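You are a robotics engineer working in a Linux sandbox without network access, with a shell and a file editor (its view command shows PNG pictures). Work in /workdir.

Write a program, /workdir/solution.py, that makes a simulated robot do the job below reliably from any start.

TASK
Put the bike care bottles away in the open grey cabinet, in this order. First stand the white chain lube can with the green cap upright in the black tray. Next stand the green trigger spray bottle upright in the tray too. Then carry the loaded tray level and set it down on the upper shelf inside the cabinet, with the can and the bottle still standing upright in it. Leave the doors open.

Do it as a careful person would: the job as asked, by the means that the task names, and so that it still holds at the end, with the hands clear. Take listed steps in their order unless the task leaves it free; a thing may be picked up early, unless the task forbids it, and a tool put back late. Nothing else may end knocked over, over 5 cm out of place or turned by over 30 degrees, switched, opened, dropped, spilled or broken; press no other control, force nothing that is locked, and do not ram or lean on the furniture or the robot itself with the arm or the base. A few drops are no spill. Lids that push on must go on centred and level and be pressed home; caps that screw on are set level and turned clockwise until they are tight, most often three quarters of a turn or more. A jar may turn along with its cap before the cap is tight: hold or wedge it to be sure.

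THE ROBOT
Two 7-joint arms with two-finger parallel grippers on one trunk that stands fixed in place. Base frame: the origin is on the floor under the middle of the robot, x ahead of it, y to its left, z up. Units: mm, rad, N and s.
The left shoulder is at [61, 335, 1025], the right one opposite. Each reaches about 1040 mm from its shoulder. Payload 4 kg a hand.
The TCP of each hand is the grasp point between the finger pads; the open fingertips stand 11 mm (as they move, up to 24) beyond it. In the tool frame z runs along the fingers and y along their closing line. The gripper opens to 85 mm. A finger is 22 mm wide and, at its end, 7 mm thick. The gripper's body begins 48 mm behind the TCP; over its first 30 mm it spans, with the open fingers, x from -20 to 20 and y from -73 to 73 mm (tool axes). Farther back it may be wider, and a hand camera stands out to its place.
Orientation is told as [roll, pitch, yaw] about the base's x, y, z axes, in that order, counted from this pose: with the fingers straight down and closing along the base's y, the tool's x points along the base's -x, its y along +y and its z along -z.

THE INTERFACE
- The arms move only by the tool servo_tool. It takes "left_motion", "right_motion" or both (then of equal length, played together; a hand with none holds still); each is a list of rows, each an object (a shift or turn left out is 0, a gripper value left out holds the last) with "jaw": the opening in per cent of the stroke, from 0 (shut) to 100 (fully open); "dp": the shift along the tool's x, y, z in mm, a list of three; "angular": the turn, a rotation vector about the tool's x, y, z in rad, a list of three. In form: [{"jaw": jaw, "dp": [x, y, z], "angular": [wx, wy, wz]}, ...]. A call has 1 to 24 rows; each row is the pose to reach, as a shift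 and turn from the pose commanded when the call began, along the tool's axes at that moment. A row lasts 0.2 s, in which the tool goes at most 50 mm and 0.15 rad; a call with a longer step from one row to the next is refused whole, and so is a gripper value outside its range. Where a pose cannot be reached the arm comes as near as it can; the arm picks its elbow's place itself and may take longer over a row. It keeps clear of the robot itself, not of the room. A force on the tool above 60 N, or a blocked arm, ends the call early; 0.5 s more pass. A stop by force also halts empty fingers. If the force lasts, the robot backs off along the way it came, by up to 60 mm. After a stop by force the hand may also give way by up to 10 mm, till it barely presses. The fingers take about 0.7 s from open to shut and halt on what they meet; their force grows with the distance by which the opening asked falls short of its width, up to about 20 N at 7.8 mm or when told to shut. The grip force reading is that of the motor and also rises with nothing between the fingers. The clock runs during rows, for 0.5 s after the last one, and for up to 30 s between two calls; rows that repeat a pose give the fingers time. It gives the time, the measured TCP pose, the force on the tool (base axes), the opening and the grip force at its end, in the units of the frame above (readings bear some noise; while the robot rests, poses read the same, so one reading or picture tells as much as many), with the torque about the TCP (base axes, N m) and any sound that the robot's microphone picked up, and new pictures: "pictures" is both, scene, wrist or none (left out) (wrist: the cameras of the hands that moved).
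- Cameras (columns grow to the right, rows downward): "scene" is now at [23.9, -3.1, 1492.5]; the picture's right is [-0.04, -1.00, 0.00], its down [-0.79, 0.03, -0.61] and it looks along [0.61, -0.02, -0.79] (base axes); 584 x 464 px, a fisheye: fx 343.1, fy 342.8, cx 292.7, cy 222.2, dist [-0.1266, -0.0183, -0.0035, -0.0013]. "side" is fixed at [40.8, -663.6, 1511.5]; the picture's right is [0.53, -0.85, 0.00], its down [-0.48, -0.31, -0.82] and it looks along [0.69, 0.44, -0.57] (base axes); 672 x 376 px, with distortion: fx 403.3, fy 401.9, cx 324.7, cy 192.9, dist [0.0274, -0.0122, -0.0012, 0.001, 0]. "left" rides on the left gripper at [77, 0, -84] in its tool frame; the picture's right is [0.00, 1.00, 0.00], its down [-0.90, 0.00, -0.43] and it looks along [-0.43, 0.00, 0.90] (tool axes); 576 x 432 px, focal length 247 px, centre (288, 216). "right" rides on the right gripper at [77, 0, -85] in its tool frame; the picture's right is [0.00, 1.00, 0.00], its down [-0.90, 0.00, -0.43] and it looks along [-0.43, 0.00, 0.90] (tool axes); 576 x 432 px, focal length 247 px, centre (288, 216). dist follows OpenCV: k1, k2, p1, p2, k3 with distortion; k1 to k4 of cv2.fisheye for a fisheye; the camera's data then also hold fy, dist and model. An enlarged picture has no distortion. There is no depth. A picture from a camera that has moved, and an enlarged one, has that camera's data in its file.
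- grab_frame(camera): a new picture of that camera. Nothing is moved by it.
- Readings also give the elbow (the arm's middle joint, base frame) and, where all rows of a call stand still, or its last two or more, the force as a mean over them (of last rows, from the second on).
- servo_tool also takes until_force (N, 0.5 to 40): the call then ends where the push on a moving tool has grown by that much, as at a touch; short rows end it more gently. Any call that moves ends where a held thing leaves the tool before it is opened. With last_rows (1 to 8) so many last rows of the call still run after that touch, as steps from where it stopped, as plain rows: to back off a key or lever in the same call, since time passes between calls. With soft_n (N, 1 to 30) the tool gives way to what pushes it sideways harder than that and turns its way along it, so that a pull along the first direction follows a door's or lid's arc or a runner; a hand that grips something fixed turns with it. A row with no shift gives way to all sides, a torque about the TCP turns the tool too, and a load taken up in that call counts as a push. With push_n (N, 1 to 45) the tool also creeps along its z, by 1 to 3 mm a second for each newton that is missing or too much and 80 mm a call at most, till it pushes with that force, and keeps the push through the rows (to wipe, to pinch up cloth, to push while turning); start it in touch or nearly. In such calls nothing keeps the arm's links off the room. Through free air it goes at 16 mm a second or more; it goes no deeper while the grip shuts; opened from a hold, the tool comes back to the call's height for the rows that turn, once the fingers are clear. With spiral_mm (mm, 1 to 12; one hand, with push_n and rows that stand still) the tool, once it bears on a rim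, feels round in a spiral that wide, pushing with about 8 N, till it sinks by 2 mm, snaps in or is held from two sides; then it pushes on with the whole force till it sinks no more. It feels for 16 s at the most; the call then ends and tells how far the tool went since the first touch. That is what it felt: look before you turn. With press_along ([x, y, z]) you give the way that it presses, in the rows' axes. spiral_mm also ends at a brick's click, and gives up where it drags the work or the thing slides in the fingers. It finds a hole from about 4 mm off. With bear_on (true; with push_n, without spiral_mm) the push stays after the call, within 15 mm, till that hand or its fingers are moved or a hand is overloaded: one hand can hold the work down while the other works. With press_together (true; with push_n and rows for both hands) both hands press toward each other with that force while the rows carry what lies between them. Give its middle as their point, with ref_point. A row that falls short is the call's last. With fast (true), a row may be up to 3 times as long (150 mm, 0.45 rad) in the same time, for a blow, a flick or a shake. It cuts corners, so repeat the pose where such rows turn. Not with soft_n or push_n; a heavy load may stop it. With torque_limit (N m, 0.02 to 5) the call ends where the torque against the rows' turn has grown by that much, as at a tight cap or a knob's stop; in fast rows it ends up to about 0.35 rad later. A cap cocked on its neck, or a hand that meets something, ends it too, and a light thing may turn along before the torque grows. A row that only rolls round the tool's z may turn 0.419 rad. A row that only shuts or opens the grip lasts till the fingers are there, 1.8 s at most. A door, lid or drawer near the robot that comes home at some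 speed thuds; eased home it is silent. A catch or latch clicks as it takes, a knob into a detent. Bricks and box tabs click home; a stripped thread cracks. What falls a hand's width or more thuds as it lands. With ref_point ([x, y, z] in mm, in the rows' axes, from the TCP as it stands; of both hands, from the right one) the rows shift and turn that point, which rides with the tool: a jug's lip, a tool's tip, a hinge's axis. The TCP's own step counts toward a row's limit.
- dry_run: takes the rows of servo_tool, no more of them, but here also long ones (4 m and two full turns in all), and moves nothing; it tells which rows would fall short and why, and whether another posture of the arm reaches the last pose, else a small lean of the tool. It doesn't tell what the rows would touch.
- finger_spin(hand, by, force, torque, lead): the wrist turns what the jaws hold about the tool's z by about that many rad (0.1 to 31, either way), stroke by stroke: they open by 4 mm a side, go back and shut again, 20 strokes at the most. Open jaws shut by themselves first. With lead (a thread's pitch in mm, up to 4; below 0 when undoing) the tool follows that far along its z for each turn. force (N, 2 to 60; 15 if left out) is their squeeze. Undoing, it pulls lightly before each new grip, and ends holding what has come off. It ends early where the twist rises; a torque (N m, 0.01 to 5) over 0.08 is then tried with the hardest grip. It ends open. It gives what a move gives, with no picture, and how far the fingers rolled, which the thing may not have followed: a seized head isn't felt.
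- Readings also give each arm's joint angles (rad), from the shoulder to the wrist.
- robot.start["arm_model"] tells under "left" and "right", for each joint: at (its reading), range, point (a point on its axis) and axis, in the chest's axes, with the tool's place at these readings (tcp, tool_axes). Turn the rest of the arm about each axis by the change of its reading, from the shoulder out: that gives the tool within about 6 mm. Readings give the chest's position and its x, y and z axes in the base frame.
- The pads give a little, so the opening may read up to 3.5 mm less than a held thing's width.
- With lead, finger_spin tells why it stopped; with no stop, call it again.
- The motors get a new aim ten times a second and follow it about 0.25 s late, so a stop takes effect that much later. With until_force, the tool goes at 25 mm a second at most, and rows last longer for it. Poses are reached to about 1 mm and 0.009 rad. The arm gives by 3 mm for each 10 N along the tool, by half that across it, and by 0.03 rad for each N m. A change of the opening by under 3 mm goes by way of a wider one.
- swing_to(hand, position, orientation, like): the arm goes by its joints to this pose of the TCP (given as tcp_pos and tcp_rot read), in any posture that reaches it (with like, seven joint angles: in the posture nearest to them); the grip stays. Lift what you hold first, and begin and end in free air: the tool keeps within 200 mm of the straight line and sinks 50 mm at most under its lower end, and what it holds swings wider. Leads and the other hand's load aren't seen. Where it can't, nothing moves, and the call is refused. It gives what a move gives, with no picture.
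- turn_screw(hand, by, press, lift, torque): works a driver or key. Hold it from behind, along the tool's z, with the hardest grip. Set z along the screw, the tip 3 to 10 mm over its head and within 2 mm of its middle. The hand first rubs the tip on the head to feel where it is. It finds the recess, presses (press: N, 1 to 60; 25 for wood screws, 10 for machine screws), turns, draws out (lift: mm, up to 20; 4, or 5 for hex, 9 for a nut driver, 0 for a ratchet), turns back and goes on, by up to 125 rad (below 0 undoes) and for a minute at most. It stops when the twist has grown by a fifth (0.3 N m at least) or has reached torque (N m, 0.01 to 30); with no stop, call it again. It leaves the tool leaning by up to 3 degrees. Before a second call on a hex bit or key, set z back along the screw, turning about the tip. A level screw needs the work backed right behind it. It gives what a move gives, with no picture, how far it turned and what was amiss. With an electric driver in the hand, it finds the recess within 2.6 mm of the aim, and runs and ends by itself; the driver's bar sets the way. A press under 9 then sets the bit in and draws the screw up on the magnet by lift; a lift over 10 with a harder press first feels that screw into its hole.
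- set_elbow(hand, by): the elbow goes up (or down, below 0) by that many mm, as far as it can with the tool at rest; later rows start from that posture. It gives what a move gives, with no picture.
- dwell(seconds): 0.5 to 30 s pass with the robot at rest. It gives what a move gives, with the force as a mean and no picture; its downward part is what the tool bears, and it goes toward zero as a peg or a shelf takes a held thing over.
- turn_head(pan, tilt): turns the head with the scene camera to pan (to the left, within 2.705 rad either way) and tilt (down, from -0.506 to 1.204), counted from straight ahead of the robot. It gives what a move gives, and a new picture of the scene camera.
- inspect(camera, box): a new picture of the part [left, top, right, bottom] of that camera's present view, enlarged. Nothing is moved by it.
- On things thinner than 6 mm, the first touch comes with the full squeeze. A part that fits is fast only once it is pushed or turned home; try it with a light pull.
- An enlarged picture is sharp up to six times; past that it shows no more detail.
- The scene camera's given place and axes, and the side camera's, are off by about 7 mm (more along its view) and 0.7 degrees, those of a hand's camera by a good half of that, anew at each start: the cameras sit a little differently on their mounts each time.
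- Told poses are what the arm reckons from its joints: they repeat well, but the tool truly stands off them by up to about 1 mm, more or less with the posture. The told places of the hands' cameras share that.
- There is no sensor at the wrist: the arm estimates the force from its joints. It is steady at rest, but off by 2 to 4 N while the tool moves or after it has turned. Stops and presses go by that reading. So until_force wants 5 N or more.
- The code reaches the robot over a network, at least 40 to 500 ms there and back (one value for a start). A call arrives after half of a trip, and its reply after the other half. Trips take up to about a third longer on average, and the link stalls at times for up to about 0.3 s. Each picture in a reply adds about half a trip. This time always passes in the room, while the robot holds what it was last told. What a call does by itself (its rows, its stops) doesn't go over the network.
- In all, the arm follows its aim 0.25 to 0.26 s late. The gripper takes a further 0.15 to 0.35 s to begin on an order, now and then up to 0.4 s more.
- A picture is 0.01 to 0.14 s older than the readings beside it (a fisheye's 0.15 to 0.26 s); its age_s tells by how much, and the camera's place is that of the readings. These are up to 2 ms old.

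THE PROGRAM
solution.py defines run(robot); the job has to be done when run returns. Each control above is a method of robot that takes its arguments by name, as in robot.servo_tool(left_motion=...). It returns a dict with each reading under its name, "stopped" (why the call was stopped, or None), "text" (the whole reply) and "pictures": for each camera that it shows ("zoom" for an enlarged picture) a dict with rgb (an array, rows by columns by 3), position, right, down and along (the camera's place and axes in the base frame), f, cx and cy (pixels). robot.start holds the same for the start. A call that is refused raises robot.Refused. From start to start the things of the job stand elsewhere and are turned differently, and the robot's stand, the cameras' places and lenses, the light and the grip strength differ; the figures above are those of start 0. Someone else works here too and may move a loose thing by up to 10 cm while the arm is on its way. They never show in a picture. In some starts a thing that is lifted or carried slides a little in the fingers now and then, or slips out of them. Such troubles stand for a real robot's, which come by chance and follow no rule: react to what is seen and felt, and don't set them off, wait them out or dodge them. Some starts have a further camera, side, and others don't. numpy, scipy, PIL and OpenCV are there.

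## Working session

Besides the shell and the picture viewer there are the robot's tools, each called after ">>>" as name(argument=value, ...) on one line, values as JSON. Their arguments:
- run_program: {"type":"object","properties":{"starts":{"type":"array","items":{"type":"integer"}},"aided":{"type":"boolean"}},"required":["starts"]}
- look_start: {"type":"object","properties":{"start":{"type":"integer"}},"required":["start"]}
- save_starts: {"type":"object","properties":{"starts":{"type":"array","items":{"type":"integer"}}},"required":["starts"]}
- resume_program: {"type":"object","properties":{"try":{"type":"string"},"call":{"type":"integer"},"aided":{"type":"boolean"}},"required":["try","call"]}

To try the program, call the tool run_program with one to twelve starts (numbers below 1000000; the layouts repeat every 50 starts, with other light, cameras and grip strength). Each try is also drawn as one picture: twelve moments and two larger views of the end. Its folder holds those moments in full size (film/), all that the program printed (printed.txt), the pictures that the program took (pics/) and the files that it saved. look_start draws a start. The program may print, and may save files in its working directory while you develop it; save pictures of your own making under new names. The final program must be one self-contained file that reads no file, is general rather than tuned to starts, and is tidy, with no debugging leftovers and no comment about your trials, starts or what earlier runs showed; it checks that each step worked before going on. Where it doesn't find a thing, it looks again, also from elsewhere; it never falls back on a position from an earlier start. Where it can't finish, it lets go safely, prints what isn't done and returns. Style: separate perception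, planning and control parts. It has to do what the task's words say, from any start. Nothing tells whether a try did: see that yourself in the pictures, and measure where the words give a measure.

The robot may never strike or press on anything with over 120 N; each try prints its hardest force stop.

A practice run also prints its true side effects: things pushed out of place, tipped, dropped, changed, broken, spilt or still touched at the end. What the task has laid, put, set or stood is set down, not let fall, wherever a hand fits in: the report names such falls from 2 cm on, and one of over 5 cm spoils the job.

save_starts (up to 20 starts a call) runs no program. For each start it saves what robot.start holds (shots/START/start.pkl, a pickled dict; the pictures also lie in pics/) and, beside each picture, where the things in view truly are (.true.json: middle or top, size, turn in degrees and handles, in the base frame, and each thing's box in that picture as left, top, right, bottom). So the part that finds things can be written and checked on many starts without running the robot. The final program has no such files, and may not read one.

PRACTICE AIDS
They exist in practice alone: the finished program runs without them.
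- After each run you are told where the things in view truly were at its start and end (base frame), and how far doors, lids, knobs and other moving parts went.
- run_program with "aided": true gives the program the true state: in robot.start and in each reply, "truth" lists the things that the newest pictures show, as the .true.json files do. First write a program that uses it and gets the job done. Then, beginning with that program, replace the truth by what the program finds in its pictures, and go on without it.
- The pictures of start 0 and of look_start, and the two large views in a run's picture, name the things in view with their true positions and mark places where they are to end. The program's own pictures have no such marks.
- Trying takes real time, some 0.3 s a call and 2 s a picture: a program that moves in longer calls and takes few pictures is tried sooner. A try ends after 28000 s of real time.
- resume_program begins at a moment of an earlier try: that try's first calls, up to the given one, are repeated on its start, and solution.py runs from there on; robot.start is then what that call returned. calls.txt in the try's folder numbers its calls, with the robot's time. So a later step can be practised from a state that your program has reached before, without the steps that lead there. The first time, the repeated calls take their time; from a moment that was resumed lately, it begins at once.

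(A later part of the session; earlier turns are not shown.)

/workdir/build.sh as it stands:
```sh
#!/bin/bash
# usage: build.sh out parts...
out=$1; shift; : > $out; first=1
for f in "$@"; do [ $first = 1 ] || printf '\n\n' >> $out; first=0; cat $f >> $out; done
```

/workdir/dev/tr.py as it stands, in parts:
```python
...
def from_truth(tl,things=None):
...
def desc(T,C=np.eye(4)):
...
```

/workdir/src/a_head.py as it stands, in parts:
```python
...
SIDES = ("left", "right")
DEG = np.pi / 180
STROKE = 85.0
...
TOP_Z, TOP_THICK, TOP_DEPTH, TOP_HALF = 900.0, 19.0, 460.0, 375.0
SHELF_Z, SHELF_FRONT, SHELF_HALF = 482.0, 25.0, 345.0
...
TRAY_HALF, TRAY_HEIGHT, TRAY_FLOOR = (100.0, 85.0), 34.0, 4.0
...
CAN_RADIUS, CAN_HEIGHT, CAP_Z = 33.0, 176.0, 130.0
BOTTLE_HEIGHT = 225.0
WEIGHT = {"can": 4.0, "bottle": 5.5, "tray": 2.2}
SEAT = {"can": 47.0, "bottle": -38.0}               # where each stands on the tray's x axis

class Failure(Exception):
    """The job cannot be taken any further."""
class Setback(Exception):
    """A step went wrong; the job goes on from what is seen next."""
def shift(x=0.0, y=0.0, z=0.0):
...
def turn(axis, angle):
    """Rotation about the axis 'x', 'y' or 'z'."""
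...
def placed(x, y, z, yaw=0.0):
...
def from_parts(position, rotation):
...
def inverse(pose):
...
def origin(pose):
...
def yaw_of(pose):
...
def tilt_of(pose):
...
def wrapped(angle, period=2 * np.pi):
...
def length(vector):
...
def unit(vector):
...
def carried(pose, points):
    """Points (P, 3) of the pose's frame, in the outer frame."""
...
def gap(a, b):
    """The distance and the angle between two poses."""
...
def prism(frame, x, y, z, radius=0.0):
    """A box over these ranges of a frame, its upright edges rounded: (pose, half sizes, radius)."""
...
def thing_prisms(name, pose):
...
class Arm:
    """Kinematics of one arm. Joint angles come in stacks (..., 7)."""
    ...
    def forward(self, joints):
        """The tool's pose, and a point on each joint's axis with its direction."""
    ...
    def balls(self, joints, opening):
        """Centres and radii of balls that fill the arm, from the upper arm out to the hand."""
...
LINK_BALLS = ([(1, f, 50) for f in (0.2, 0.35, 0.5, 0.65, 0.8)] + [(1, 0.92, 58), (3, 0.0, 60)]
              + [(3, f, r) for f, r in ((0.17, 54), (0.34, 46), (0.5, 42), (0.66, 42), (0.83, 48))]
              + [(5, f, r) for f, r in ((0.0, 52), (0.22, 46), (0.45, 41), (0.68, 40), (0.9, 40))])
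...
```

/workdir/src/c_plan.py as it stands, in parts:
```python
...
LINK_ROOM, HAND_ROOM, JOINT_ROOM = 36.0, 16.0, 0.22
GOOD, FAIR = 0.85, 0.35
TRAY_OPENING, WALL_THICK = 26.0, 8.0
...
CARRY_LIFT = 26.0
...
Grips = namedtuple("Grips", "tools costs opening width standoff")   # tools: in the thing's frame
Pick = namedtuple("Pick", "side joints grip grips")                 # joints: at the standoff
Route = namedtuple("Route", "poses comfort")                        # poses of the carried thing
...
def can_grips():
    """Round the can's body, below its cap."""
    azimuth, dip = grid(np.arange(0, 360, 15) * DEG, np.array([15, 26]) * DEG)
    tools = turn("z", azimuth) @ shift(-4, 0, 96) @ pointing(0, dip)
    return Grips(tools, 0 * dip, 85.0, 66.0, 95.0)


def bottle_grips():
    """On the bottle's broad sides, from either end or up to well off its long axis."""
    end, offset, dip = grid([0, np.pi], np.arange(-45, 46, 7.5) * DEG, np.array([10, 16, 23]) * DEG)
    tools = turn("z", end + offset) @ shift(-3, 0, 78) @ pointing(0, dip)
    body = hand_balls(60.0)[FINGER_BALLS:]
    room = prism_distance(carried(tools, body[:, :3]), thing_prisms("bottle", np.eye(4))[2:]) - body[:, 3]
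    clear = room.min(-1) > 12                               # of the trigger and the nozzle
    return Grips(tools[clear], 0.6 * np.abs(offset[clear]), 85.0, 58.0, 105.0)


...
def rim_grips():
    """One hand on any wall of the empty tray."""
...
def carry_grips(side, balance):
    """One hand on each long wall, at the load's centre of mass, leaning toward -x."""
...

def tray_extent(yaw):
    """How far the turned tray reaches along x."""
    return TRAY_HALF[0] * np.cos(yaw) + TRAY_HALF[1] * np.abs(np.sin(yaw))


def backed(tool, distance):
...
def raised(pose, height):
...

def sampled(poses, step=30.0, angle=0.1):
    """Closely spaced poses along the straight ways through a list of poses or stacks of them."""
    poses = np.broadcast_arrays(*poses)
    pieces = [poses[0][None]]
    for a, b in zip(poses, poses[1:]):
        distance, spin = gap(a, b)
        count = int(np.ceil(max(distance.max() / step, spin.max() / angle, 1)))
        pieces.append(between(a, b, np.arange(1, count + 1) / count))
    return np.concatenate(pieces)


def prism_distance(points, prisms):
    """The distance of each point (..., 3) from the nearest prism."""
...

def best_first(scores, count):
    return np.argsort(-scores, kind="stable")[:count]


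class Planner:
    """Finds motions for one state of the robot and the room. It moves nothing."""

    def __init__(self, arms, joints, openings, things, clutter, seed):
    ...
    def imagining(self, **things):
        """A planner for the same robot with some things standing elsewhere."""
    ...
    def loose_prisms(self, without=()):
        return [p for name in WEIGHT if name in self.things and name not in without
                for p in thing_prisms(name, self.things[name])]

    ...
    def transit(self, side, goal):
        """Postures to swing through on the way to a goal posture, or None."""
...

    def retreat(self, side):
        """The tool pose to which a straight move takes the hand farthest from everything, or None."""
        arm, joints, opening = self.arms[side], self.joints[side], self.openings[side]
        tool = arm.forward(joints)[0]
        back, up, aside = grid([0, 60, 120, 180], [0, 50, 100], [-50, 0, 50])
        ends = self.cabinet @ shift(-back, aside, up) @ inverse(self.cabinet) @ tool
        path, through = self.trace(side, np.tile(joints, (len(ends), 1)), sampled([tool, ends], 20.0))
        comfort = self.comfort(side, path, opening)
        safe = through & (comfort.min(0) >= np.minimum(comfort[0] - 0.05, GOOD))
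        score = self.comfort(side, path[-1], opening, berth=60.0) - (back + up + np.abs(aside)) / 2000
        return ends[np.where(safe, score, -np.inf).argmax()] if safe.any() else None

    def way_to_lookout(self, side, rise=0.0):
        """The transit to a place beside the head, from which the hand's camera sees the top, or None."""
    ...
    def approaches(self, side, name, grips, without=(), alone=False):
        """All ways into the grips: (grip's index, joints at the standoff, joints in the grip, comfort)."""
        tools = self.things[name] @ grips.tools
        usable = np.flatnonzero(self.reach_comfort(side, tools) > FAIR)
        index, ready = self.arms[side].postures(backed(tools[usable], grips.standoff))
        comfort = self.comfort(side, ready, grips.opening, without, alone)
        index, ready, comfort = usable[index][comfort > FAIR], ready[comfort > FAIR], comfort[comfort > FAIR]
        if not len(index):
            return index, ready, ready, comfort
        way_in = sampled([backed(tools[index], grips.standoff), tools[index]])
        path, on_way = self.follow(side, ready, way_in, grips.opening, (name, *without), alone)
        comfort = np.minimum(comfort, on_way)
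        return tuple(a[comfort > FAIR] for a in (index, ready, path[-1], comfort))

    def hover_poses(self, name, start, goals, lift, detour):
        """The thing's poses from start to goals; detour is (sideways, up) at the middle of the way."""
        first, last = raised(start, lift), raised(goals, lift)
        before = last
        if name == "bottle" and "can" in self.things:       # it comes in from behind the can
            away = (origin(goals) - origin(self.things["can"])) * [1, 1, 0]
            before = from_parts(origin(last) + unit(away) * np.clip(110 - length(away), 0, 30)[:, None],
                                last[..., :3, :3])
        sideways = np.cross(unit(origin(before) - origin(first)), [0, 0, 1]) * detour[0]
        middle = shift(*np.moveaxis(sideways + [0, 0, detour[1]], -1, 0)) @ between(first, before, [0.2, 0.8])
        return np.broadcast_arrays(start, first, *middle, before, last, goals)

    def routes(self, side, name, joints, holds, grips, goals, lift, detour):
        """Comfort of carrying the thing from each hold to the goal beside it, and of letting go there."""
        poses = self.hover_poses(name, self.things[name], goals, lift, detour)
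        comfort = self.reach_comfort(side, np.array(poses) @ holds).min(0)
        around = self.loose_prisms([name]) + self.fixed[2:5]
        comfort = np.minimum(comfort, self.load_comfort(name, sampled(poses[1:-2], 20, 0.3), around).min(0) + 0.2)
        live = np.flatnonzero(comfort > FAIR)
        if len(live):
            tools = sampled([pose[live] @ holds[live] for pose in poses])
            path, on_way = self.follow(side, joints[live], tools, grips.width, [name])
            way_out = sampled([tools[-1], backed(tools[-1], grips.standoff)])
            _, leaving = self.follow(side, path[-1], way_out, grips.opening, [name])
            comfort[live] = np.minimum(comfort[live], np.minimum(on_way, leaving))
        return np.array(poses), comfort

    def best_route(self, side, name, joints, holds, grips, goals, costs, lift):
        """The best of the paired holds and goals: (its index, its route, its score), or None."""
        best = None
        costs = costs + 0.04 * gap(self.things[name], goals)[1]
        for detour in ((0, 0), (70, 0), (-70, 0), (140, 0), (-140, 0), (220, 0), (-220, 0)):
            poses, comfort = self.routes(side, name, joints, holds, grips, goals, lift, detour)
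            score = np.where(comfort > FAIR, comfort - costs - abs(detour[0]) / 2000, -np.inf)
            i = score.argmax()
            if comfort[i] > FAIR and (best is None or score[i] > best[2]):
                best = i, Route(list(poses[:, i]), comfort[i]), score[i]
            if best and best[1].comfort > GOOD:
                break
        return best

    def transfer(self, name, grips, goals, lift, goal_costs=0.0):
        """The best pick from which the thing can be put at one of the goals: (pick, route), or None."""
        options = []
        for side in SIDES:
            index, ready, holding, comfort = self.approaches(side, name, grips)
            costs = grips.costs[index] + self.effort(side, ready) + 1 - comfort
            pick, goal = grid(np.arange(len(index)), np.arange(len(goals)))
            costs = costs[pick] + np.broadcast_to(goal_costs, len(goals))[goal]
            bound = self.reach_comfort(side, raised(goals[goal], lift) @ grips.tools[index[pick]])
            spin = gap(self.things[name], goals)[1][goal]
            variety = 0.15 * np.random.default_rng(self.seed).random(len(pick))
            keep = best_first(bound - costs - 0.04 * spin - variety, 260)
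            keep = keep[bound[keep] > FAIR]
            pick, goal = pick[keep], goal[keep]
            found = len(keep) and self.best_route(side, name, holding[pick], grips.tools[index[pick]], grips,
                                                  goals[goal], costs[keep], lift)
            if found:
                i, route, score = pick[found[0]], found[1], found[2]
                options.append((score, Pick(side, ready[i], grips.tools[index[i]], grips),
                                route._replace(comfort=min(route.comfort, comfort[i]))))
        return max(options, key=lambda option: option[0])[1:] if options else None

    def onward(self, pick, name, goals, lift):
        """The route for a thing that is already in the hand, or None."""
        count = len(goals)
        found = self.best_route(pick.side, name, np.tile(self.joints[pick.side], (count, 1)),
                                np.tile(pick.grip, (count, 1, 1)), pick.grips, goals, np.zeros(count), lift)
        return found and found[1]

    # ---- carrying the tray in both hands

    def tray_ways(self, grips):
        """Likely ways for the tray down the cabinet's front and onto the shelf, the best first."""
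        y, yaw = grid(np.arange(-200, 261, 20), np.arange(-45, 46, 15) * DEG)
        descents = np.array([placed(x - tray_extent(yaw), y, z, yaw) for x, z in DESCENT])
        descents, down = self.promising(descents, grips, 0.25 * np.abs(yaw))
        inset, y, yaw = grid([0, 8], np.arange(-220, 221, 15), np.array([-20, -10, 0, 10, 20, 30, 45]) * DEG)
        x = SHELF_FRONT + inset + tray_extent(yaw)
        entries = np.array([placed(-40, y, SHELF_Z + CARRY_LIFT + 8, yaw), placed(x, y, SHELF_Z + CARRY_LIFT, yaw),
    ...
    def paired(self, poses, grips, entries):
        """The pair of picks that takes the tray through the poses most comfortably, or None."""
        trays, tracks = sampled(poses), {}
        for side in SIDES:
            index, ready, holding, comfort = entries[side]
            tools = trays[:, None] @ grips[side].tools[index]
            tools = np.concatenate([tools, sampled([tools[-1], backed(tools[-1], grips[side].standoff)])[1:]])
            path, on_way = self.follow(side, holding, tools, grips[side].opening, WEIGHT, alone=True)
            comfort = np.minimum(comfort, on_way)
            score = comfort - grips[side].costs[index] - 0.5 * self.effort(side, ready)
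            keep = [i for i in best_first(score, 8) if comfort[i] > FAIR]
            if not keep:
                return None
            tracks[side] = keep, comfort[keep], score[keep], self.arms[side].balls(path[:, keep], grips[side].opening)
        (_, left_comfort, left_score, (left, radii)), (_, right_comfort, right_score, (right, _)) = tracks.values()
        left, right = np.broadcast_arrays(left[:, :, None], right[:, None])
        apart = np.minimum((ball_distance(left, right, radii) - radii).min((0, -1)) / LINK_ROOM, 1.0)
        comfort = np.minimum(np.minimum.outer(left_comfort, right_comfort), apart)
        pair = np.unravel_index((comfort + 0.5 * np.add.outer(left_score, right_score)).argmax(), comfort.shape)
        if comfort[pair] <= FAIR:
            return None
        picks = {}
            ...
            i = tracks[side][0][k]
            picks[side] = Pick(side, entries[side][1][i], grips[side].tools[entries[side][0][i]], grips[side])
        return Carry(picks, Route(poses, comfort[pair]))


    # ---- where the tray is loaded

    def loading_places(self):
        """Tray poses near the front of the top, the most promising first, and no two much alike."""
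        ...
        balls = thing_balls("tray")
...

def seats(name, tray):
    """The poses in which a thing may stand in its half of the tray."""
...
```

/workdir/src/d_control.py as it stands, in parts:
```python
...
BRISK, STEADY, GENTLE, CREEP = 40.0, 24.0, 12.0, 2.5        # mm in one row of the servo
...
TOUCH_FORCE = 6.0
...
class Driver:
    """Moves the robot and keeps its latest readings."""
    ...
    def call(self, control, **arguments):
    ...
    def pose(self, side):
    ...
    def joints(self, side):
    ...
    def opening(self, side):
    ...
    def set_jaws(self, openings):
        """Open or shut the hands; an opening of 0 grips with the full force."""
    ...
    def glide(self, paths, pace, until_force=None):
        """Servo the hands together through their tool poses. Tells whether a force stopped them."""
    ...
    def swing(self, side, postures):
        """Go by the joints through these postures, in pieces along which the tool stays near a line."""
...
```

```bash
cd /workdir; python3 - <<'EOF'
p='src/c_plan.py'; s=open(p).read()
s=s.replace("0 * dip, 85.0, 66.0, 95.0","0 * dip, STROKE, 66.0, 95.0").replace("offset[clear]), 85.0, 58.0","offset[clear]), STROKE, 58.0")
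s=s.replace('''        return [p for name in WEIGHT if name in self.things and name not in without
                for p in thing_prisms(name, self.things[name])]''','''        """The room that the loose things take up; one that is not found yet may be anywhere on the top."""
        if any(name not in self.things for name in WEIGHT):
            return [prism(self.cabinet, (0, TOP_DEPTH), (-TOP_HALF, TOP_HALF), (TOP_Z, TOP_Z + BOTTLE_HEIGHT))]
        return [p for name in WEIGHT if name not in without for p in thing_prisms(name, self.things[name])]''')
s=s.replace('''        first, last = raised(start, lift), raised(goals, lift)
        before = last
        if name == "bottle" and "can" in self.things:       # it comes in from behind the can
''','''        first, last = at_height(start, TOP_Z + lift), at_height(goals, TOP_Z + lift)
        before = last
        if name == "bottle" and length(origin(first) - origin(last)).min() > 40:    # it comes in toward the can
''')
s=s.replace('''def sampled(''','''def at_height(pose, height):
    return raised(pose, height - pose[..., 2, 3])


def sampled(''')
s=s.replace('''"""The thing's poses from start to goals; detour is (sideways, up) at the middle of the way."""''','''"""The thing's poses from start to goals, lifted above the top, with a detour to the side."""''')
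s=s.replace('''        sideways = np.cross(unit(origin(before) - origin(first)), [0, 0, 1]) * detour[0]
        middle = shift(*np.moveaxis(sideways + [0, 0, detour[1]], -1, 0)) @''','''        sideways = np.cross(unit(origin(before) - origin(first)), [0, 0, 1]) * detour
        middle = shift(*np.moveaxis(sideways, -1, 0)) @''')
s=s.replace("for detour in ((0, 0), (70, 0), (-70, 0), (140, 0), (-140, 0), (220, 0), (-220, 0)):","for detour in (0, 70, -70, 140, -140, 220, -220):").replace("abs(detour[0]) / 2000","abs(detour) / 2000")
s=s.replace('''            comfort = np.minimum(comfort, on_way)
            score = comfort - grips[side].costs''','''            comfort = np.minimum(np.minimum(comfort, on_way), self.links_comfort(side, path[:len(trays)], trays))
            score = comfort - grips[side].costs''')
s=s.replace('''    # ---- where the tray is loaded
''','''    def links_comfort(self, side, path, trays):
        """How well the arm's links keep clear of what stands in the tray, along joint paths (T, N)."""
        centres, radii = self.arms[side].balls(path, TRAY_OPENING)
        links = slice(len(LINK_BALLS) - 2)
        as_at_start = carried((self.things["tray"] @ inverse(trays))[:, None], centres[..., links, :])
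        return (prism_distance(as_at_start, self.loose_prisms(["tray"])) - radii[links]).min((0, -1)) / LINK_ROOM

    # ---- where the tray is loaded
''')
a=s.index("def seats(")
s=s[:a]+'''    def seats(self, name):
        """The poses in which the can may stand in the tray's far half, or the bottle before it."""
        tray = self.things["tray"]
        if name == "can":
            return tray @ placed(CAN_SEAT, 0, TRAY_FLOOR, np.arange(0, 360, 15) * DEG)
        can_front = origin(inverse(tray) @ self.things["can"])[0] - CAN_RADIUS
        return tray @ placed((can_front - FLOOR_HALF[0]) / 2, 0, TRAY_FLOOR, np.array([0, np.pi]))

    def loading_place(self):
        """The best tray pose found from which the rest of the job can be done, or None."""
        rated = []
        for place in itertools.islice(self.loading_places(), 10):
            rated.append((self.rate_place(place), place))
            if rated[-1][0] > 0.65:
                break
        comfort, place = max(rated, key=lambda pair: pair[0], default=(0, None))
        return place if comfort > FAIR else None

    def rate_place(self, place):
        """The least comfort of bringing the tray to a place, loading it there and gripping it."""
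        planner, comfort = self, 1.0
        for name in ("tray", "can", "bottle"):
            goals = either_way(place) if name == "tray" else planner.seats(name)
            if name != "tray" or not np.allclose(place, self.things["tray"]):
                plan = planner.transfer(name, goals)
                if not plan:
                    return 0.0
                comfort = min(comfort, plan[1].comfort)
            planner = planner.imagining(**{name: goals[0]})
        return comfort
'''
s=s.replace('''def tray_extent(''','''def either_way(tray):
    return tray @ turn("z", np.array([0, np.pi]))


def tray_extent(''')
# grips and lifts by name
s=s.replace('''def best_first(scores, count):
    return np.argsort(-scores, kind="stable")[:count]
''','''def best_first(scores, count):
    return np.argsort(-scores, kind="stable")[:count]


GRIPS = {"can": can_grips(), "bottle": bottle_grips(), "tray": rim_grips()}
LIFT = {"can": 62.0, "bottle": 62.0, "tray": 14.0}          # how high over the top each is moved
''')
s=s.replace("def hover_poses(self, name, start, goals, lift, detour):","def hover_poses(self, name, goals, detour):")
s=s.replace("        first, last = at_height(start, TOP_Z + lift), at_height(goals, TOP_Z + lift)\n","        start = self.things[name]\n        first, last = at_height(start, TOP_Z + LIFT[name]), at_height(goals, TOP_Z + LIFT[name])\n")
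s=s.replace("def routes(self, side, name, joints, holds, grips, goals, lift, detour):","def routes(self, side, name, joints, holds, goals, detour):")
s=s.replace("        poses = self.hover_poses(name, self.things[name], goals, lift, detour)\n","        poses, grips = self.hover_poses(name, goals, detour), GRIPS[name]\n")
s=s.replace("def best_route(self, side, name, joints, holds, grips, goals, costs, lift):","def best_route(self, side, name, joints, holds, goals, costs):")
s=s.replace("self.routes(side, name, joints, holds, grips, goals, lift, detour)","self.routes(side, name, joints, holds, goals, detour)")
s=s.replace("def transfer(self, name, grips, goals, lift, goal_costs=0.0):","def transfer(self, name, goals):")
s=s.replace("        options = []\n","        grips, options = GRIPS[name], []\n")
s=s.replace("            costs = costs[pick] + np.broadcast_to(goal_costs, len(goals))[goal]\n","            costs = costs[pick]\n")
s=s.replace("raised(goals[goal], lift) @","raised(goals[goal], LIFT[name]) @")
s=s.replace('''self.best_route(side, name, holding[pick], grips.tools[index[pick]], grips,
                                                  goals[goal], costs[keep], lift)''','''self.best_route(side, name, holding[pick], grips.tools[index[pick]],
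                                                  goals[goal], costs[keep])''')
s=s.replace("Pick(side, ready[i], grips.tools[index[i]], grips),","Pick(side, ready[i], grips.tools[index[i]]),")
s=s.replace("grips[side].tools[entries[side][0][i]], grips[side])","grips[side].tools[entries[side][0][i]])")
s=s.replace('Pick = namedtuple("Pick", "side joints grip grips")  ','Pick = namedtuple("Pick", "side joints grip")        ')
a=s.index("    def onward("); b=s.index("    # ---- carrying the tray in both")
s=s[:a]+'''    def onward(self, side, name, hold, goals):
        """The route for a thing that is already in the hand, or None."""
        count = len(goals)
        found = self.best_route(side, name, np.tile(self.joints[side], (count, 1)), np.tile(hold, (count, 1, 1)),
                                goals, np.zeros(count))
        return found and found[1]

'''+s[b:]
open(p,'w').write(s)
p='src/a_head.py'; s=open(p).read()
s=s.replace('''SEAT = {"can": 47.0, "bottle": -38.0}               # where each stands on the tray's x axis''','''FLOOR_HALF, CAN_SEAT = (88.0, 73.0), 47.0           # the tray's floor, and where the can goes on its x axis''')
open(p,'w').write(s)
EOF
cat > src/e_job.py <<'EOF'
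# ======================================================================================
# The job
# ======================================================================================

MAX_STEPS, MAX_TRIES = 14, 6
TEST_LIFT = 28.0
HELD_WIDTH = {"can": (58, 71), "bottle": (42, 76), "tray": (1.2, 15)}
HIGHEST_HOLD = {"can": 116.0, "bottle": 98.0, "tray": 43.0}     # the TCP's height on a thing that has slid


class Job:
    """Looks, takes the next step that is due, and looks again, until all is done."""

    def __init__(self, robot):
        self.driver = Driver(robot)
        self.sight = Sight(self.driver)
        self.things = self.sight.things
        self.place = None               # where the tray is to be loaded
        self.parked, self.holding = set(), set()
        self.setbacks = 0

    def planner(self):
        return Planner(self.driver.arms, {side: self.driver.joints(side) for side in SIDES},
                       {side: self.driver.opening(side) for side in SIDES},
                       dict(self.things), self.sight.clutter, self.setbacks)

    # ---- how things stand

    def in_tray(self, name):
        """Whether a thing stands upright on the tray's floor."""
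        if name not in self.things or "tray" not in self.things:
            return False
        local = inverse(self.things["tray"]) @ self.things[name]
        return tilt_of(local) < 9 * DEG and (np.abs(origin(local) - [0, 0, TRAY_FLOOR]) < [66, 54, 12]).all()

    def seated(self, name):
        """Whether it also leaves room there for the other thing and for the hands."""
        local = inverse(self.things["tray"]) @ self.things[name]
        x, y, _ = origin(local)
        if name == "can":
            return self.in_tray(name) and x > CAN_SEAT - 9 and abs(y) < 20
        return self.in_tray(name) and x < -20 and abs(y) < 7.5 and abs(wrapped(yaw_of(local), np.pi)) < 20 * DEG

    def shelved(self):
        if "tray" not in self.things:
            return False
        x, y, z = origin(inverse(self.things["cabinet"]) @ self.things["tray"])
        return x > SHELF_FRONT + 60 and abs(y) < SHELF_HALF and abs(z - SHELF_Z) < 15

    def undone(self):
        steps = [(self.in_tray("can"), "the can does not stand in the tray"),
                 (self.in_tray("bottle"), "the bottle does not stand in the tray"),
                 (self.shelved(), "the tray is not on the shelf")]
        return [words for done, words in steps if not done]

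    # ---- the steps

    def do(self):
        self.sight.find_cabinet()
        for _ in range(MAX_STEPS):
            try:
                self.survey()
                self.next_step()
            except Setback as setback:
                print(f"Setback: {setback}.")
                self.setbacks += 1
                self.let_go()
            if self.shelved():
                return self.withdraw()
        raise Failure("too many steps went wrong")

    def next_step(self):
        tray_empty = not (self.in_tray("can") or self.in_tray("bottle"))
        if tray_empty and not self.tray_in_place():
            self.place = self.planner().loading_place()
            if self.place is None:
                raise Failure("there is no place at which the tray can be loaded")
            if not self.tray_in_place():
                return self.move("tray", lambda: either_way(self.place))
        for name in ("can", "bottle"):
            if not self.seated(name):
                return self.move(name, lambda: self.planner().seats(name))
        self.carry_tray()

    def tray_in_place(self):
        if self.place is None:
            return False
        step = inverse(self.place) @ self.things["tray"]
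        return length(origin(step)) < 14 and abs(wrapped(yaw_of(step), np.pi)) < 6 * DEG

    def survey(self):
        """Take the hands out of the way and find every thing, from other places if need be."""
        for attempt, rise in enumerate((0.0, 130.0, -70.0)):
            for side in SIDES:
                self.park(side, rise)
            self.sight.aim_head(attempt)
            missing = self.sight.look(SIDES)
            if not missing:
                return self.sight.find_clutter()
            self.parked.clear()
        raise Failure(f"the {' and the '.join(missing)} cannot be found")

    def park(self, side, rise=0.0):
        if side in self.parked:
            return
        self.step_back(side)
        self.driver.set_jaws({side: STROKE})
        way = self.planner().way_to_lookout(side, rise)
        if way is None:
            raise Setback(f"the {side} hand has no clear way back")
        self.driver.swing(side, way)
        self.parked.add(side)

    def step_back(self, side):
        clear = self.planner().retreat(side)
        if clear is not None and gap(self.driver.pose(side), clear)[0] > 10:
            self.driver.glide({side: [clear]}, STEADY)

    def travel(self, pick, opening):
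        """Swing a hand to its pick's standoff. False if something has been moved meanwhile."""
        side, before = pick.side, dict(self.things)
        self.parked.discard(side)
        if abs(self.driver.opening(side) - opening) > 3:
            self.driver.set_jaws({side: opening})
        way = self.planner().transit(side, pick.joints)
        if way is None:
            raise Setback(f"the {side} hand has no clear way there")
        for leg in self.planner().legs(side, way):
            self.driver.swing(side, leg)
            self.sight.look([side])
            if any(shifted(before[name], self.things[name]) for name in WEIGHT):
                print("Something has been moved; planning anew.")
                return False
        return True

    # ---- one thing in one hand

    def move(self, name, goals):
        """Pick a thing up and stand it at one of the poses that goals() gives."""
        plan = self.planner().transfer(name, goals())
        if not plan:
            raise Setback(f"no grip is found by which to move the {name}")
        pick, grips = plan[0], GRIPS[name]
        if not self.travel(pick, grips.opening):
            return
        self.driver.glide({pick.side: [backed(self.things[name] @ pick.grip, grips.standoff)]}, STEADY)
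        hold = self.take(name, pick)
        for _ in range(MAX_TRIES):
            hold = self.bring(name, pick.side, hold, goals)
            hold, standing = self.lower(name, pick.side, hold)
            if standing:
                return self.release({pick.side: grips})
        raise Setback(f"the {name} does not come to stand")

    def take(self, name, pick):
        """Grip a thing and lift it a little; returns the tool's pose in the thing's frame."""
        side, driver = pick.side, self.driver
        for _ in range(MAX_TRIES):
            driver.glide({side: [self.things[name] @ pick.grip]}, GENTLE)
            self.grip(name, [side])
            hold = inverse(self.things[name]) @ driver.pose(side)
            driver.glide({side: [raised(driver.pose(side), min(TEST_LIFT, LIFT[name]))]}, GENTLE)
            hold = self.seen_hold(name, side, hold)
            if origin(hold)[2] < origin(pick.grip)[2] + 10 and self.holds(name, side):
                return hold
            print(f"The {name} slid in the fingers; gripping it again.")
            self.touch_down([side], self.things[name][2, 3] - TOP_Z)
            self.open_hands({side: GRIPS[name].opening})
            self.sight.look([side])
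        raise Setback(f"the {name} keeps sliding in the fingers")

    def grip(self, name, sides):
        self.driver.set_jaws(dict.fromkeys(sides, 0.0))
        if not all(self.holds(name, side) for side in sides):
            raise Setback(f"the fingers missed the {name}")
        self.holding.update(sides)

    def holds(self, name, side):
        narrowest, widest = HELD_WIDTH[name]
        return narrowest < self.driver.opening(side) < widest

    def seen_hold(self, name, side, hold):
        """The hold as the cameras now see it."""
        self.things[name] = self.driver.pose(side) @ inverse(hold)
        if name in self.sight.look([side], held=[name]):
            raise Setback(f"the {name} is not seen in the hand")
        return inverse(self.things[name]) @ self.driver.pose(side)

    def bring(self, name, side, hold, goals):
        """Take the held thing to above its goal, checking the hold before the tray's rim and at the end."""
        for _ in range(MAX_TRIES):
            route = self.planner().onward(side, name, hold, goals())
            if not route:
                raise Setback(f"there is no way on with the {name}")
            distance, spin = gap(self.things[name], route.poses[-2])
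            if distance < 2.5 and spin < 2.5 * DEG:
                return hold
            path = self.planner().up_to_rim(name, sampled(route.poses[:-1], 15.0))
            self.driver.glide({side: path @ hold}, STEADY)
            hold = self.seen_hold(name, side, hold)
            above_goal = length(origin(self.things[name]) - origin(route.poses[-1]))[None][0] < LIFT[name] + 5
            if origin(hold)[2] > HIGHEST_HOLD[name] or not self.holds(name, side):
                if above_goal:
                    return hold
                raise Setback(f"the {name} is slipping out of the fingers")
        return hold

    def lower(self, name, side, hold):
        """Lower the held thing till it touches; returns the hold, and whether the thing stands."""
        ground = TOP_Z + (TRAY_FLOOR if name != "tray" else 0.0)
        self.touch_down([side], self.things[name][2, 3] - ground)
        hold = self.seen_hold(name, side, hold)
        return hold, self.things[name][2, 3] < ground + 7 and tilt_of(self.things[name]) < 8 * DEG

    def touch_down(self, sides, expected):
        """Lower these hands till the load bears, which is expected after so many mm."""
        goals = {side: [raised(self.driver.pose(side), -max(expected, 0) - 12)] for side in sides}
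        return self.driver.glide(goals, CREEP, TOUCH_FORCE)

    def open_hands(self, openings):
        self.driver.set_jaws(openings)
        self.holding -= set(openings)

    def release(self, grips):
        self.open_hands({side: grip.opening for side, grip in grips.items()})
        self.driver.glide({side: [backed(self.driver.pose(side), grip.standoff)] for side, grip in grips.items()},
                          GENTLE)

    # ---- the loaded tray in both hands

    def carry_tray(self):
        planner = self.planner()
        grips = {side: carry_grips(side, planner.balance()) for side in SIDES}
        carry = planner.carry(grips, iter(planner.tray_ways(grips)))
        if not carry:
            raise Setback("no way is found for the tray")
        if not all(self.travel(carry.picks[side], TRAY_OPENING) for side in SIDES):
            return
        holds = self.take_tray(carry.picks, grips)
        load = {name: inverse(self.things["tray"]) @ self.things[name] for name in WEIGHT}
        trays = sampled([at_height(self.things["tray"], TOP_Z + CARRY_LIFT), *carry.route.poses[2:-1]])
        self.driver.glide({side: trays @ holds[side] for side in SIDES}, STEADY)
        self.touch_down(SIDES, CARRY_LIFT)
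        self.things.update({name: carry.route.poses[-1] @ local for name, local in load.items()})
        self.release(grips)

    def take_tray(self, picks, grips):
        """Pinch the tray's walls and lift it clear; returns each tool's pose in the tray's frame."""
        driver = self.driver
        driver.glide({side: [backed(self.things["tray"] @ picks[side].grip, grips[side].standoff)] for side in SIDES},
                     STEADY)
        for _ in range(MAX_TRIES):
            before = dict(self.things)
            driver.glide({side: [before["tray"] @ picks[side].grip] for side in SIDES}, GENTLE)
            self.grip("tray", SIDES)
            holds = {side: inverse(before["tray"]) @ driver.pose(side) for side in SIDES}
            driver.glide({side: [raised(driver.pose(side), CARRY_LIFT)] for side in SIDES}, GENTLE)
            self.things.update({name: raised(before[name], CARRY_LIFT) for name in WEIGHT})
            self.sight.look(SIDES, held=WEIGHT)
            height = self.things["tray"][2, 3] - TOP_Z
            if height > CARRY_LIFT - 5 and all(self.holds("tray", side) for side in SIDES):
                return holds
            print("The tray slid in the fingers; gripping it again.")
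            self.touch_down(SIDES, height)
            self.open_hands(dict.fromkeys(SIDES, TRAY_OPENING))
            self.things.update(before)
            self.sight.look(SIDES)
        raise Setback("the tray keeps sliding in the fingers")

    # ---- ending

    def withdraw(self):
        """Check the tray on the shelf, and take both hands out of the cabinet."""
        self.sight.look(SIDES)
        for side in SIDES:
            self.step_back(side)

    def let_go(self):
        """Set down whatever is held where it is, and open the hands."""
        sides = [side for side in SIDES if side in self.holding]
        if sides:
            self.touch_down(sides, LIFT["can"])
        for side in set(SIDES) - self.parked:
            self.open_hands({side: min(self.driver.opening(side) + 30, STROKE)})


def shifted(before, after):
    distance, spin = gap(before, after)
    return distance > 14 or spin > 12 * DEG


def run(robot):
    job = Job(robot)
    try:
        job.do()
    except Failure as failure:
        print(f"Stopping: {failure}.")
    undone = job.undone()
    print(f"Not done: {'; '.join(undone)}." if undone else "The loaded tray stands on the upper shelf.")
EOF
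python3 - <<'EOF'
p='/workdir/src/c_plan.py'; s=open(p).read()
s=s.replace('''    def retreat(self, side):''','''    def legs(self, side, way):
        """A transit cut into legs that get shorter toward its end, to look again after each."""
        corners = np.array([self.joints[side], *way])
        marks = np.linspace(0, len(way), 40 * len(way) + 1)
        path = np.array([np.interp(marks, np.arange(len(corners)), column) for column in corners.T]).T
        steps = length(np.diff(origin(self.arms[side].forward(path)[0]), axis=0))
        left = np.append(np.cumsum(steps[::-1])[::-1], 0)
        cuts = [np.argmax(left < rest) for rest in (230, 110) if left[0] > rest + 70]
        kept = np.union1d(np.flatnonzero(marks % 1 == 0)[1:], cuts).astype(int)
        return [list(leg) for leg in np.split(path[kept], np.searchsorted(kept, cuts) + 1) if len(leg)]

    def retreat(self, side):''')
s=s.replace('''    # ---- carrying the tray in both hands
''','''    def up_to_rim(self, name, path):
        """The path as far as the last pose beside the tray, or all of it if it starts there."""
        over = np.abs(origin(inverse(self.things["tray"]) @ path)[:, :2]) - TRAY_HALF
        beside = length(np.maximum(over, 0)) > 55
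        if name == "tray" or beside.all() or not beside.any():
            return path
        last = np.flatnonzero(beside)[-1]
        return path if gap(path[0], path[last])[0] < 25 else path[:last + 1]

    # ---- carrying the tray in both hands

    def balance(self):
        """The x of the loaded tray's centre of mass, in its own frame."""
        places = [origin(inverse(self.things["tray"]) @ self.things[name])[0] for name in WEIGHT]
        return np.average(places, weights=list(WEIGHT.values()))
''')
open(p,'w').write(s)
EOF
cat > dev/truthsight.py <<'EOF'
RECORD=True
class Sight:
    def __init__(self,driver):
        self.driver=driver; self.things={}; self.clutter=[]; self.rec=[]; self.aim=None
        self.last=from_truth(driver.robot.start['truth']); call=driver.call; self.shut=set()
        def spy(control,**k):
            r=call(control,**k); now=from_truth(r.get('truth') or [],self.last)
            for n in WEIGHT:
                if n in now and n in self.last and length(origin(now[n])-origin(self.last[n]))>12 and min(driver.opening(s) for s in SIDES)>0 and control=='swing_to':
                    print('  MOVED',n,desc(self.last[n]),desc(now[n]),control,'t',r['t'],'hand dist before',[int(length(p-origin(self.last[n]))) for p in self.hands],'after',[int(length(origin(driver.pose(s))-origin(self.last[n]))) for s in SIDES])
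            self.last=now; self.hands=[origin(driver.pose(s)) for s in SIDES]
            return r
        driver.call=spy
    def find_cabinet(self):
        self.things['cabinet']=self.last['cabinet']
    def find_clutter(self):
        C=self.things['cabinet']
        self.clutter=[prism(C@shift(288,-100),(-48,48),(-48,48),(482,510),48),prism(C@shift(240,130),(-58,58),(-70,70),(482,600),58)]
    def aim_head(self,attempt):
        if self.aim==attempt: return
        self.aim=attempt; m=origin(self.things['cabinet']@shift(200))
        self.wide=self.driver.call('turn_head',pan=float(np.arctan2(m[1],m[0])),tilt=0.8)['pictures']['scene']
    def look(self,sides,held=()):
        d=self.driver; C=self.things['cabinet']; pics={}
        ns=BASE; uv=ns['proj'](self.wide,carried(C,[(x,y,z) for x in(-30,460) for y in(-400,400) for z in(900,1130)]+[(20,0,470)]))
        lo,hi=uv.min(0),uv.max(0); c=(lo+hi)/2; h=(hi-lo).max()/2
        box=[int(c[0]-h),int(max(0,c[1]-h)),int(c[0]+h),int(c[1]+h)]
        tr=[]
        r=d.call('inspect',camera='scene',box=box); pics['scene']=r['pictures']['zoom']; tr+=r.get('truth') or []
        for s in sides: r=d.call('grab_frame',camera=s); pics[s]=r['pictures'][s]; tr+=r.get('truth') or []
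        guess=dict(self.things); new=from_truth(tr,self.things); new['cabinet']=C
        if 'can' in guess: new['can']=from_parts(origin(new['can']),turn('z',yaw_of(guess['can']))[:3,:3])
        if 'tray' in guess and held and abs(wrapped(yaw_of(new['tray'])-yaw_of(guess['tray'])))>np.pi/2: new['tray']=new['tray']@turn('z',np.pi)
        for n in held:
            e=origin(guess[n])-origin(new[n])
            if length(e)>3: print('  slid',n,e)
        self.things.update(new)
        self.rec.append(dict(pics=pics,truth=tr,guess=guess,held=list(held),box=box,wide=self.wide if len(self.rec)==0 else None,readings={k:v for k,v in d.readings.items() if k not in('pictures','text','truth')}))
        pickle.dump(self.rec[-1],open('look%03d.pkl'%len(self.rec),'wb'))
        return []
BASE={}
exec('''
import numpy as np
def proj(p,X):
    X=np.array(X,float).reshape(-1,3)-p['position']; c=X@np.array([p['right'],p['down'],p['along']]).T
    r=np.hypot(c[:,0],c[:,1])+1e-9; t=np.arctan2(r,c[:,2]); k=p['dist']; td=t*(1+k[0]*t**2+k[1]*t**4+k[2]*t**6+k[3]*t**8); n=c[:,:2]*(td/r)[:,None]
    return n*[p['f'],p.get('fy',p['f'])]+[p['cx'],p['cy']]
''',BASE)
EOF
./build.sh solution.py src/a_head.py dev/tr.py dev/truthsight.py src/c_plan.py src/d_control.py src/e_job.py
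cat > /tmp/m4.py <<'EOF'
exec(open('solution.py').read())
for s in map(int,sys.argv[1:]):
    st,th=load(s); arms={h:Arm(st,h) for h in SIDES}; C=th['cabinet']
    J={h:np.array(st[h+'_joint angles']) for h in SIDES}
    P=Planner(arms,J,{h:85. for h in SIDES},{'cabinet':C},[],0); out=[]
    for h in SIDES:
        r=P.retreat(h); w=P.way_to_lookout(h); out.append((h[0],r is not None and int(gap(r,arms[h].forward(J[h])[0])[0]),w and len(w))); 
        if w: J[h]=w[-1]
    P=P.imagining(**th); t=time.time()
    place=P.loading_place(); dt=time.time()-t
    if place is None: print(s,out,'NO PLACE',{n:desc(th[n],C) for n in WEIGHT}); continue
    for n in ('tray','can','bottle'):
        goals=either_way(place) if n=='tray' else P.seats(n)
        if n!='tray' or not np.allclose(place,th['tray']):
            r=P.transfer(n,goals); w=P.transit(r[0].side,r[0].joints)
            out.append((n,r[0].side[0],round(float(r[1].comfort),2),w and len(w)))
        P=P.imagining(**{n:goals[0]})
    print(s,desc(place,C),'%.0fs'%dt,*out)
EOF
time python3 /tmp/m4.py $(seq 0 24) > /tmp/o1.txt & python3 /tmp/m4.py $(seq 25 49) > /tmp/o2.txt; wait; cat /tmp/o1.txt /tmp/o2.txt | tr -d "'"
```

```text
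0 (99.0 -28.0 900.0 20.0) 2s (l, 0, 2) (r, 49, 3) (can, l, 1.0, 2) (bottle, r, 1.0, 1)
1 (105.0 60.0 900.0 0.0) 2s (l, 0, 1) (r, 0, 1) (tray, l, 1.0, 2) (can, l, 1.0, 1) (bottle, l, 1.0, 2)
2 (265.0 100.0 900.0 -15.0) 6s (l, 0, 1) (r, 0, 1) (tray, r, 1.0, 2) (can, l, 1.0, 1) (bottle, l, 1.0, 2)
3 (105.0 40.0 900.0 0.0) 2s (l, 0, 1) (r, 0, 1) (tray, r, 1.0, 1) (can, l, 1.0, 1) (bottle, r, 0.93, 1)
4 (105.0 40.0 900.0 0.0) 2s (l, 0, 1) (r, 0, 1) (tray, r, 1.0, 2) (can, l, 1.0, 1) (bottle, r, 0.89, 1)
5 (105.0 -20.0 900.0 0.0) 5s (l, 0, 1) (r, 0, 1) (tray, r, 1.0, 2) (can, l, 1.0, 1) (bottle, r, 1.0, 1)
6 (105.0 40.0 900.0 0.0) 3s (l, 0, 1) (r, 0, 1) (tray, r, 1.0, 2) (can, l, 1.0, 2) (bottle, r, 1.0, 1)
7 (105.0 -100.0 900.0 0.0) 2s (l, 0, 2) (r, 0, 1) (tray, r, 1.0, 1) (can, l, 1.0, 1) (bottle, r, 1.0, 1)
8 (134.0 -16.0 900.0 -19.0) 2s (l, 0, 2) (r, 0, 1) (can, l, 1.0, 1) (bottle, l, 1.0, 2)
9 (129.0 72.0 900.0 7.0) 1s (l, 0, 1) (r, 0, 3) (can, l, 1.0, 1) (bottle, r, 1.0, 2)
10 (105.0 40.0 900.0 0.0) 3s (l, 0, 1) (r, 0, 1) (tray, r, 1.0, 2) (can, l, 1.0, 1) (bottle, r, 0.73, 2)
11 (105.0 40.0 900.0 0.0) 3s (l, 0, 2) (r, 0, 1) (tray, r, 1.0, 2) (can, l, 1.0, 1) (bottle, l, 1.0, 2)
12 (105.0 220.0 900.0 -15.0) 7s (l, 49, 2) (r, 78, 3) (tray, l, 0.66, 2) (can, l, 1.0, 1) (bottle, r, 1.0, 2)
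13 (105.0 40.0 900.0 0.0) 2s (l, 0, 1) (r, 0, 1) (tray, r, 1.0, 1) (can, l, 1.0, 1) (bottle, r, 0.94, 1)
14 (105.0 20.0 900.0 0.0) 2s (l, 0, 1) (r, 0, 1) (tray, r, 1.0, 2) (can, l, 1.0, 1) (bottle, l, 1.0, 2)
15 (125.0 60.0 900.0 30.0) 2s (l, 120, 2) (r, 0, None) (tray, r, 1.0, 1) (can, l, 1.0, 1) (bottle, r, 0.79, 2)
16 (105.0 60.0 900.0 0.0) 2s (l, 0, 1) (r, 0, 1) (tray, l, 1.0, 2) (can, l, 1.0, 1) (bottle, r, 0.98, 1)
17 (202.0 -84.0 900.0 8.0) 1s (l, 0, 1) (r, 49, 3) (can, l, 1.0, 2) (bottle, r, 1.0, 2)
18 (105.0 240.0 900.0 15.0) 5s (l, 49, 2) (r, 49, 2) (tray, r, 0.84, 2) (can, l, 1.0, 1) (bottle, l, 1.0, 2)
19 (105.0 40.0 900.0 0.0) 3s (l, 0, 2) (r, 0, 1) (tray, r, 1.0, 2) (can, l, 1.0, 1) (bottle, r, 0.83, 2)
20 (105.0 40.0 900.0 0.0) 1s (l, 0, 1) (r, 0, 1) (tray, r, 1.0, 1) (can, l, 1.0, 1) (bottle, r, 1.0, 1)
21 (105.0 60.0 900.0 0.0) 1s (l, 0, 1) (r, 0, 1) (tray, l, 1.0, 2) (can, l, 1.0, 1) (bottle, l, 1.0, 2)
22 (107.0 8.0 900.0 12.0) 1s (l, 0, 1) (r, 0, 1) (can, l, 1.0, 1) (bottle, r, 1.0, 1)
23 (105.0 40.0 900.0 0.0) 1s (l, 0, 1) (r, 0, 1) (tray, l, 1.0, 2) (can, l, 1.0, 1) (bottle, r, 0.87, 1)
24 (105.0 -40.0 900.0 0.0) 2s (l, 0, 2) (r, 0, 1) (tray, r, 1.0, 2) (can, l, 1.0, 1) (bottle, l, 1.0, 2)
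25 (104.0 123.0 900.0 27.0) 3s (l, 49, 2) (r, 0, 1) (can, l, 1.0, 2) (bottle, r, 1.0, 1)
26 (105.0 20.0 900.0 0.0) 2s (l, 0, 1) (r, 0, 1) (tray, r, 1.0, 2) (can, l, 1.0, 1) (bottle, l, 1.0, 2)
27 (105.0 60.0 900.0 0.0) 2s (l, 0, 1) (r, 0, 1) (tray, r, 1.0, 2) (can, l, 1.0, 1) (bottle, l, 1.0, 2)
28 (105.0 40.0 900.0 0.0) 1s (l, 0, 1) (r, 0, 1) (tray, r, 1.0, 2) (can, l, 1.0, 1) (bottle, r, 1.0, 1)
29 (108.0 49.0 900.0 -15.0) 2s (l, 0, 1) (r, 0, 1) (can, l, 1.0, 1) (bottle, l, 0.95, 2)
30 (105.0 40.0 900.0 0.0) 3s (l, 0, 1) (r, 0, 1) (tray, l, 1.0, 2) (can, l, 1.0, 1) (bottle, l, 1.0, 2)
31 (265.0 240.0 900.0 -15.0) 6s (l, 0, 1) (r, 0, 1) (tray, l, 0.93, 2) (can, l, 1.0, 1) (bottle, r, 1.0, 2)
32 (148.0 -60.0 900.0 43.0) 2s (l, 78, 3) (r, 49, 3) (can, l, 1.0, 1) (bottle, r, 1.0, 2)
33 (105.0 60.0 900.0 0.0) 2s (l, 0, 1) (r, 0, 1) (tray, l, 1.0, 1) (can, l, 1.0, 1) (bottle, r, 1.0, 1)
34 (105.0 40.0 900.0 0.0) 2s (l, 0, 1) (r, 0, 1) (tray, r, 1.0, 2) (can, l, 1.0, 1) (bottle, l, 1.0, 2)
35 (105.0 40.0 900.0 0.0) 2s (l, 0, 1) (r, 49, 3) (tray, r, 1.0, 2) (can, l, 1.0, 1) (bottle, l, 1.0, 2)
36 (104.0 -60.0 900.0 5.0) 1s (l, 0, 1) (r, 0, 1) (can, l, 1.0, 1) (bottle, r, 1.0, 1)
37 (278.0 49.0 900.0 7.0) 1s (l, 0, 2) (r, 0, 1) (can, l, 1.0, 1) (bottle, r, 1.0, 2)
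38 (105.0 100.0 900.0 0.0) 5s (l, 0, 1) (r, 0, 1) (tray, r, 1.0, 2) (can, l, 1.0, 2) (bottle, r, 0.7, 1)
39 (105.0 60.0 900.0 0.0) 2s (l, 0, 1) (r, 0, 1) (tray, l, 1.0, 1) (can, l, 1.0, 1) (bottle, l, 1.0, 2)
40 (277.0 119.0 900.0 -3.0) 1s (l, 0, 1) (r, 0, 1) (can, l, 1.0, 1) (bottle, l, 1.0, 2)
41 (105.0 40.0 900.0 0.0) 2s (l, 0, 1) (r, 49, 3) (tray, r, 1.0, 1) (can, l, 1.0, 1) (bottle, r, 1.0, 2)
42 (253.0 -24.0 900.0 7.0) 2s (l, 0, 1) (r, 0, 3) (can, l, 1.0, 2) (bottle, r, 1.0, 1)
43 (105.0 40.0 900.0 0.0) 3s (l, 0, 1) (r, 0, 1) (tray, r, 1.0, 2) (can, l, 1.0, 1) (bottle, r, 1.0, 2)
44 (170.0 -46.0 900.0 23.0) 1s (l, 0, 2) (r, 0, 1) (can, l, 1.0, 1) (bottle, l, 1.0, 2)
45 (260.0 123.0 900.0 12.0) 2s (l, 0, 1) (r, 0, 1) (can, l, 1.0, 1) (bottle, r, 1.0, 1)
46 (105.0 40.0 900.0 0.0) 2s (l, 0, 1) (r, 0, 1) (tray, r, 0.91, 2) (can, l, 1.0, 1) (bottle, l, 0.96, 2)
47 (106.0 23.0 900.0 36.0) 1s (l, 0, 1) (r, 49, 2) (can, l, 1.0, 1) (bottle, r, 1.0, 2)
48 (105.0 60.0 900.0 0.0) 2s (l, 0, 1) (r, 0, 1) (tray, l, 1.0, 2) (can, l, 1.0, 1) (bottle, l, 1.0, 2)
49 (144.0 15.0 900.0 16.0) 1s (l, 0, 1) (r, 0, 1) (can, l, 1.0, 1) (bottle, r, 1.0, 1)
real	2m11.860s
user	2m19.745s
sys	0m1.064s
```

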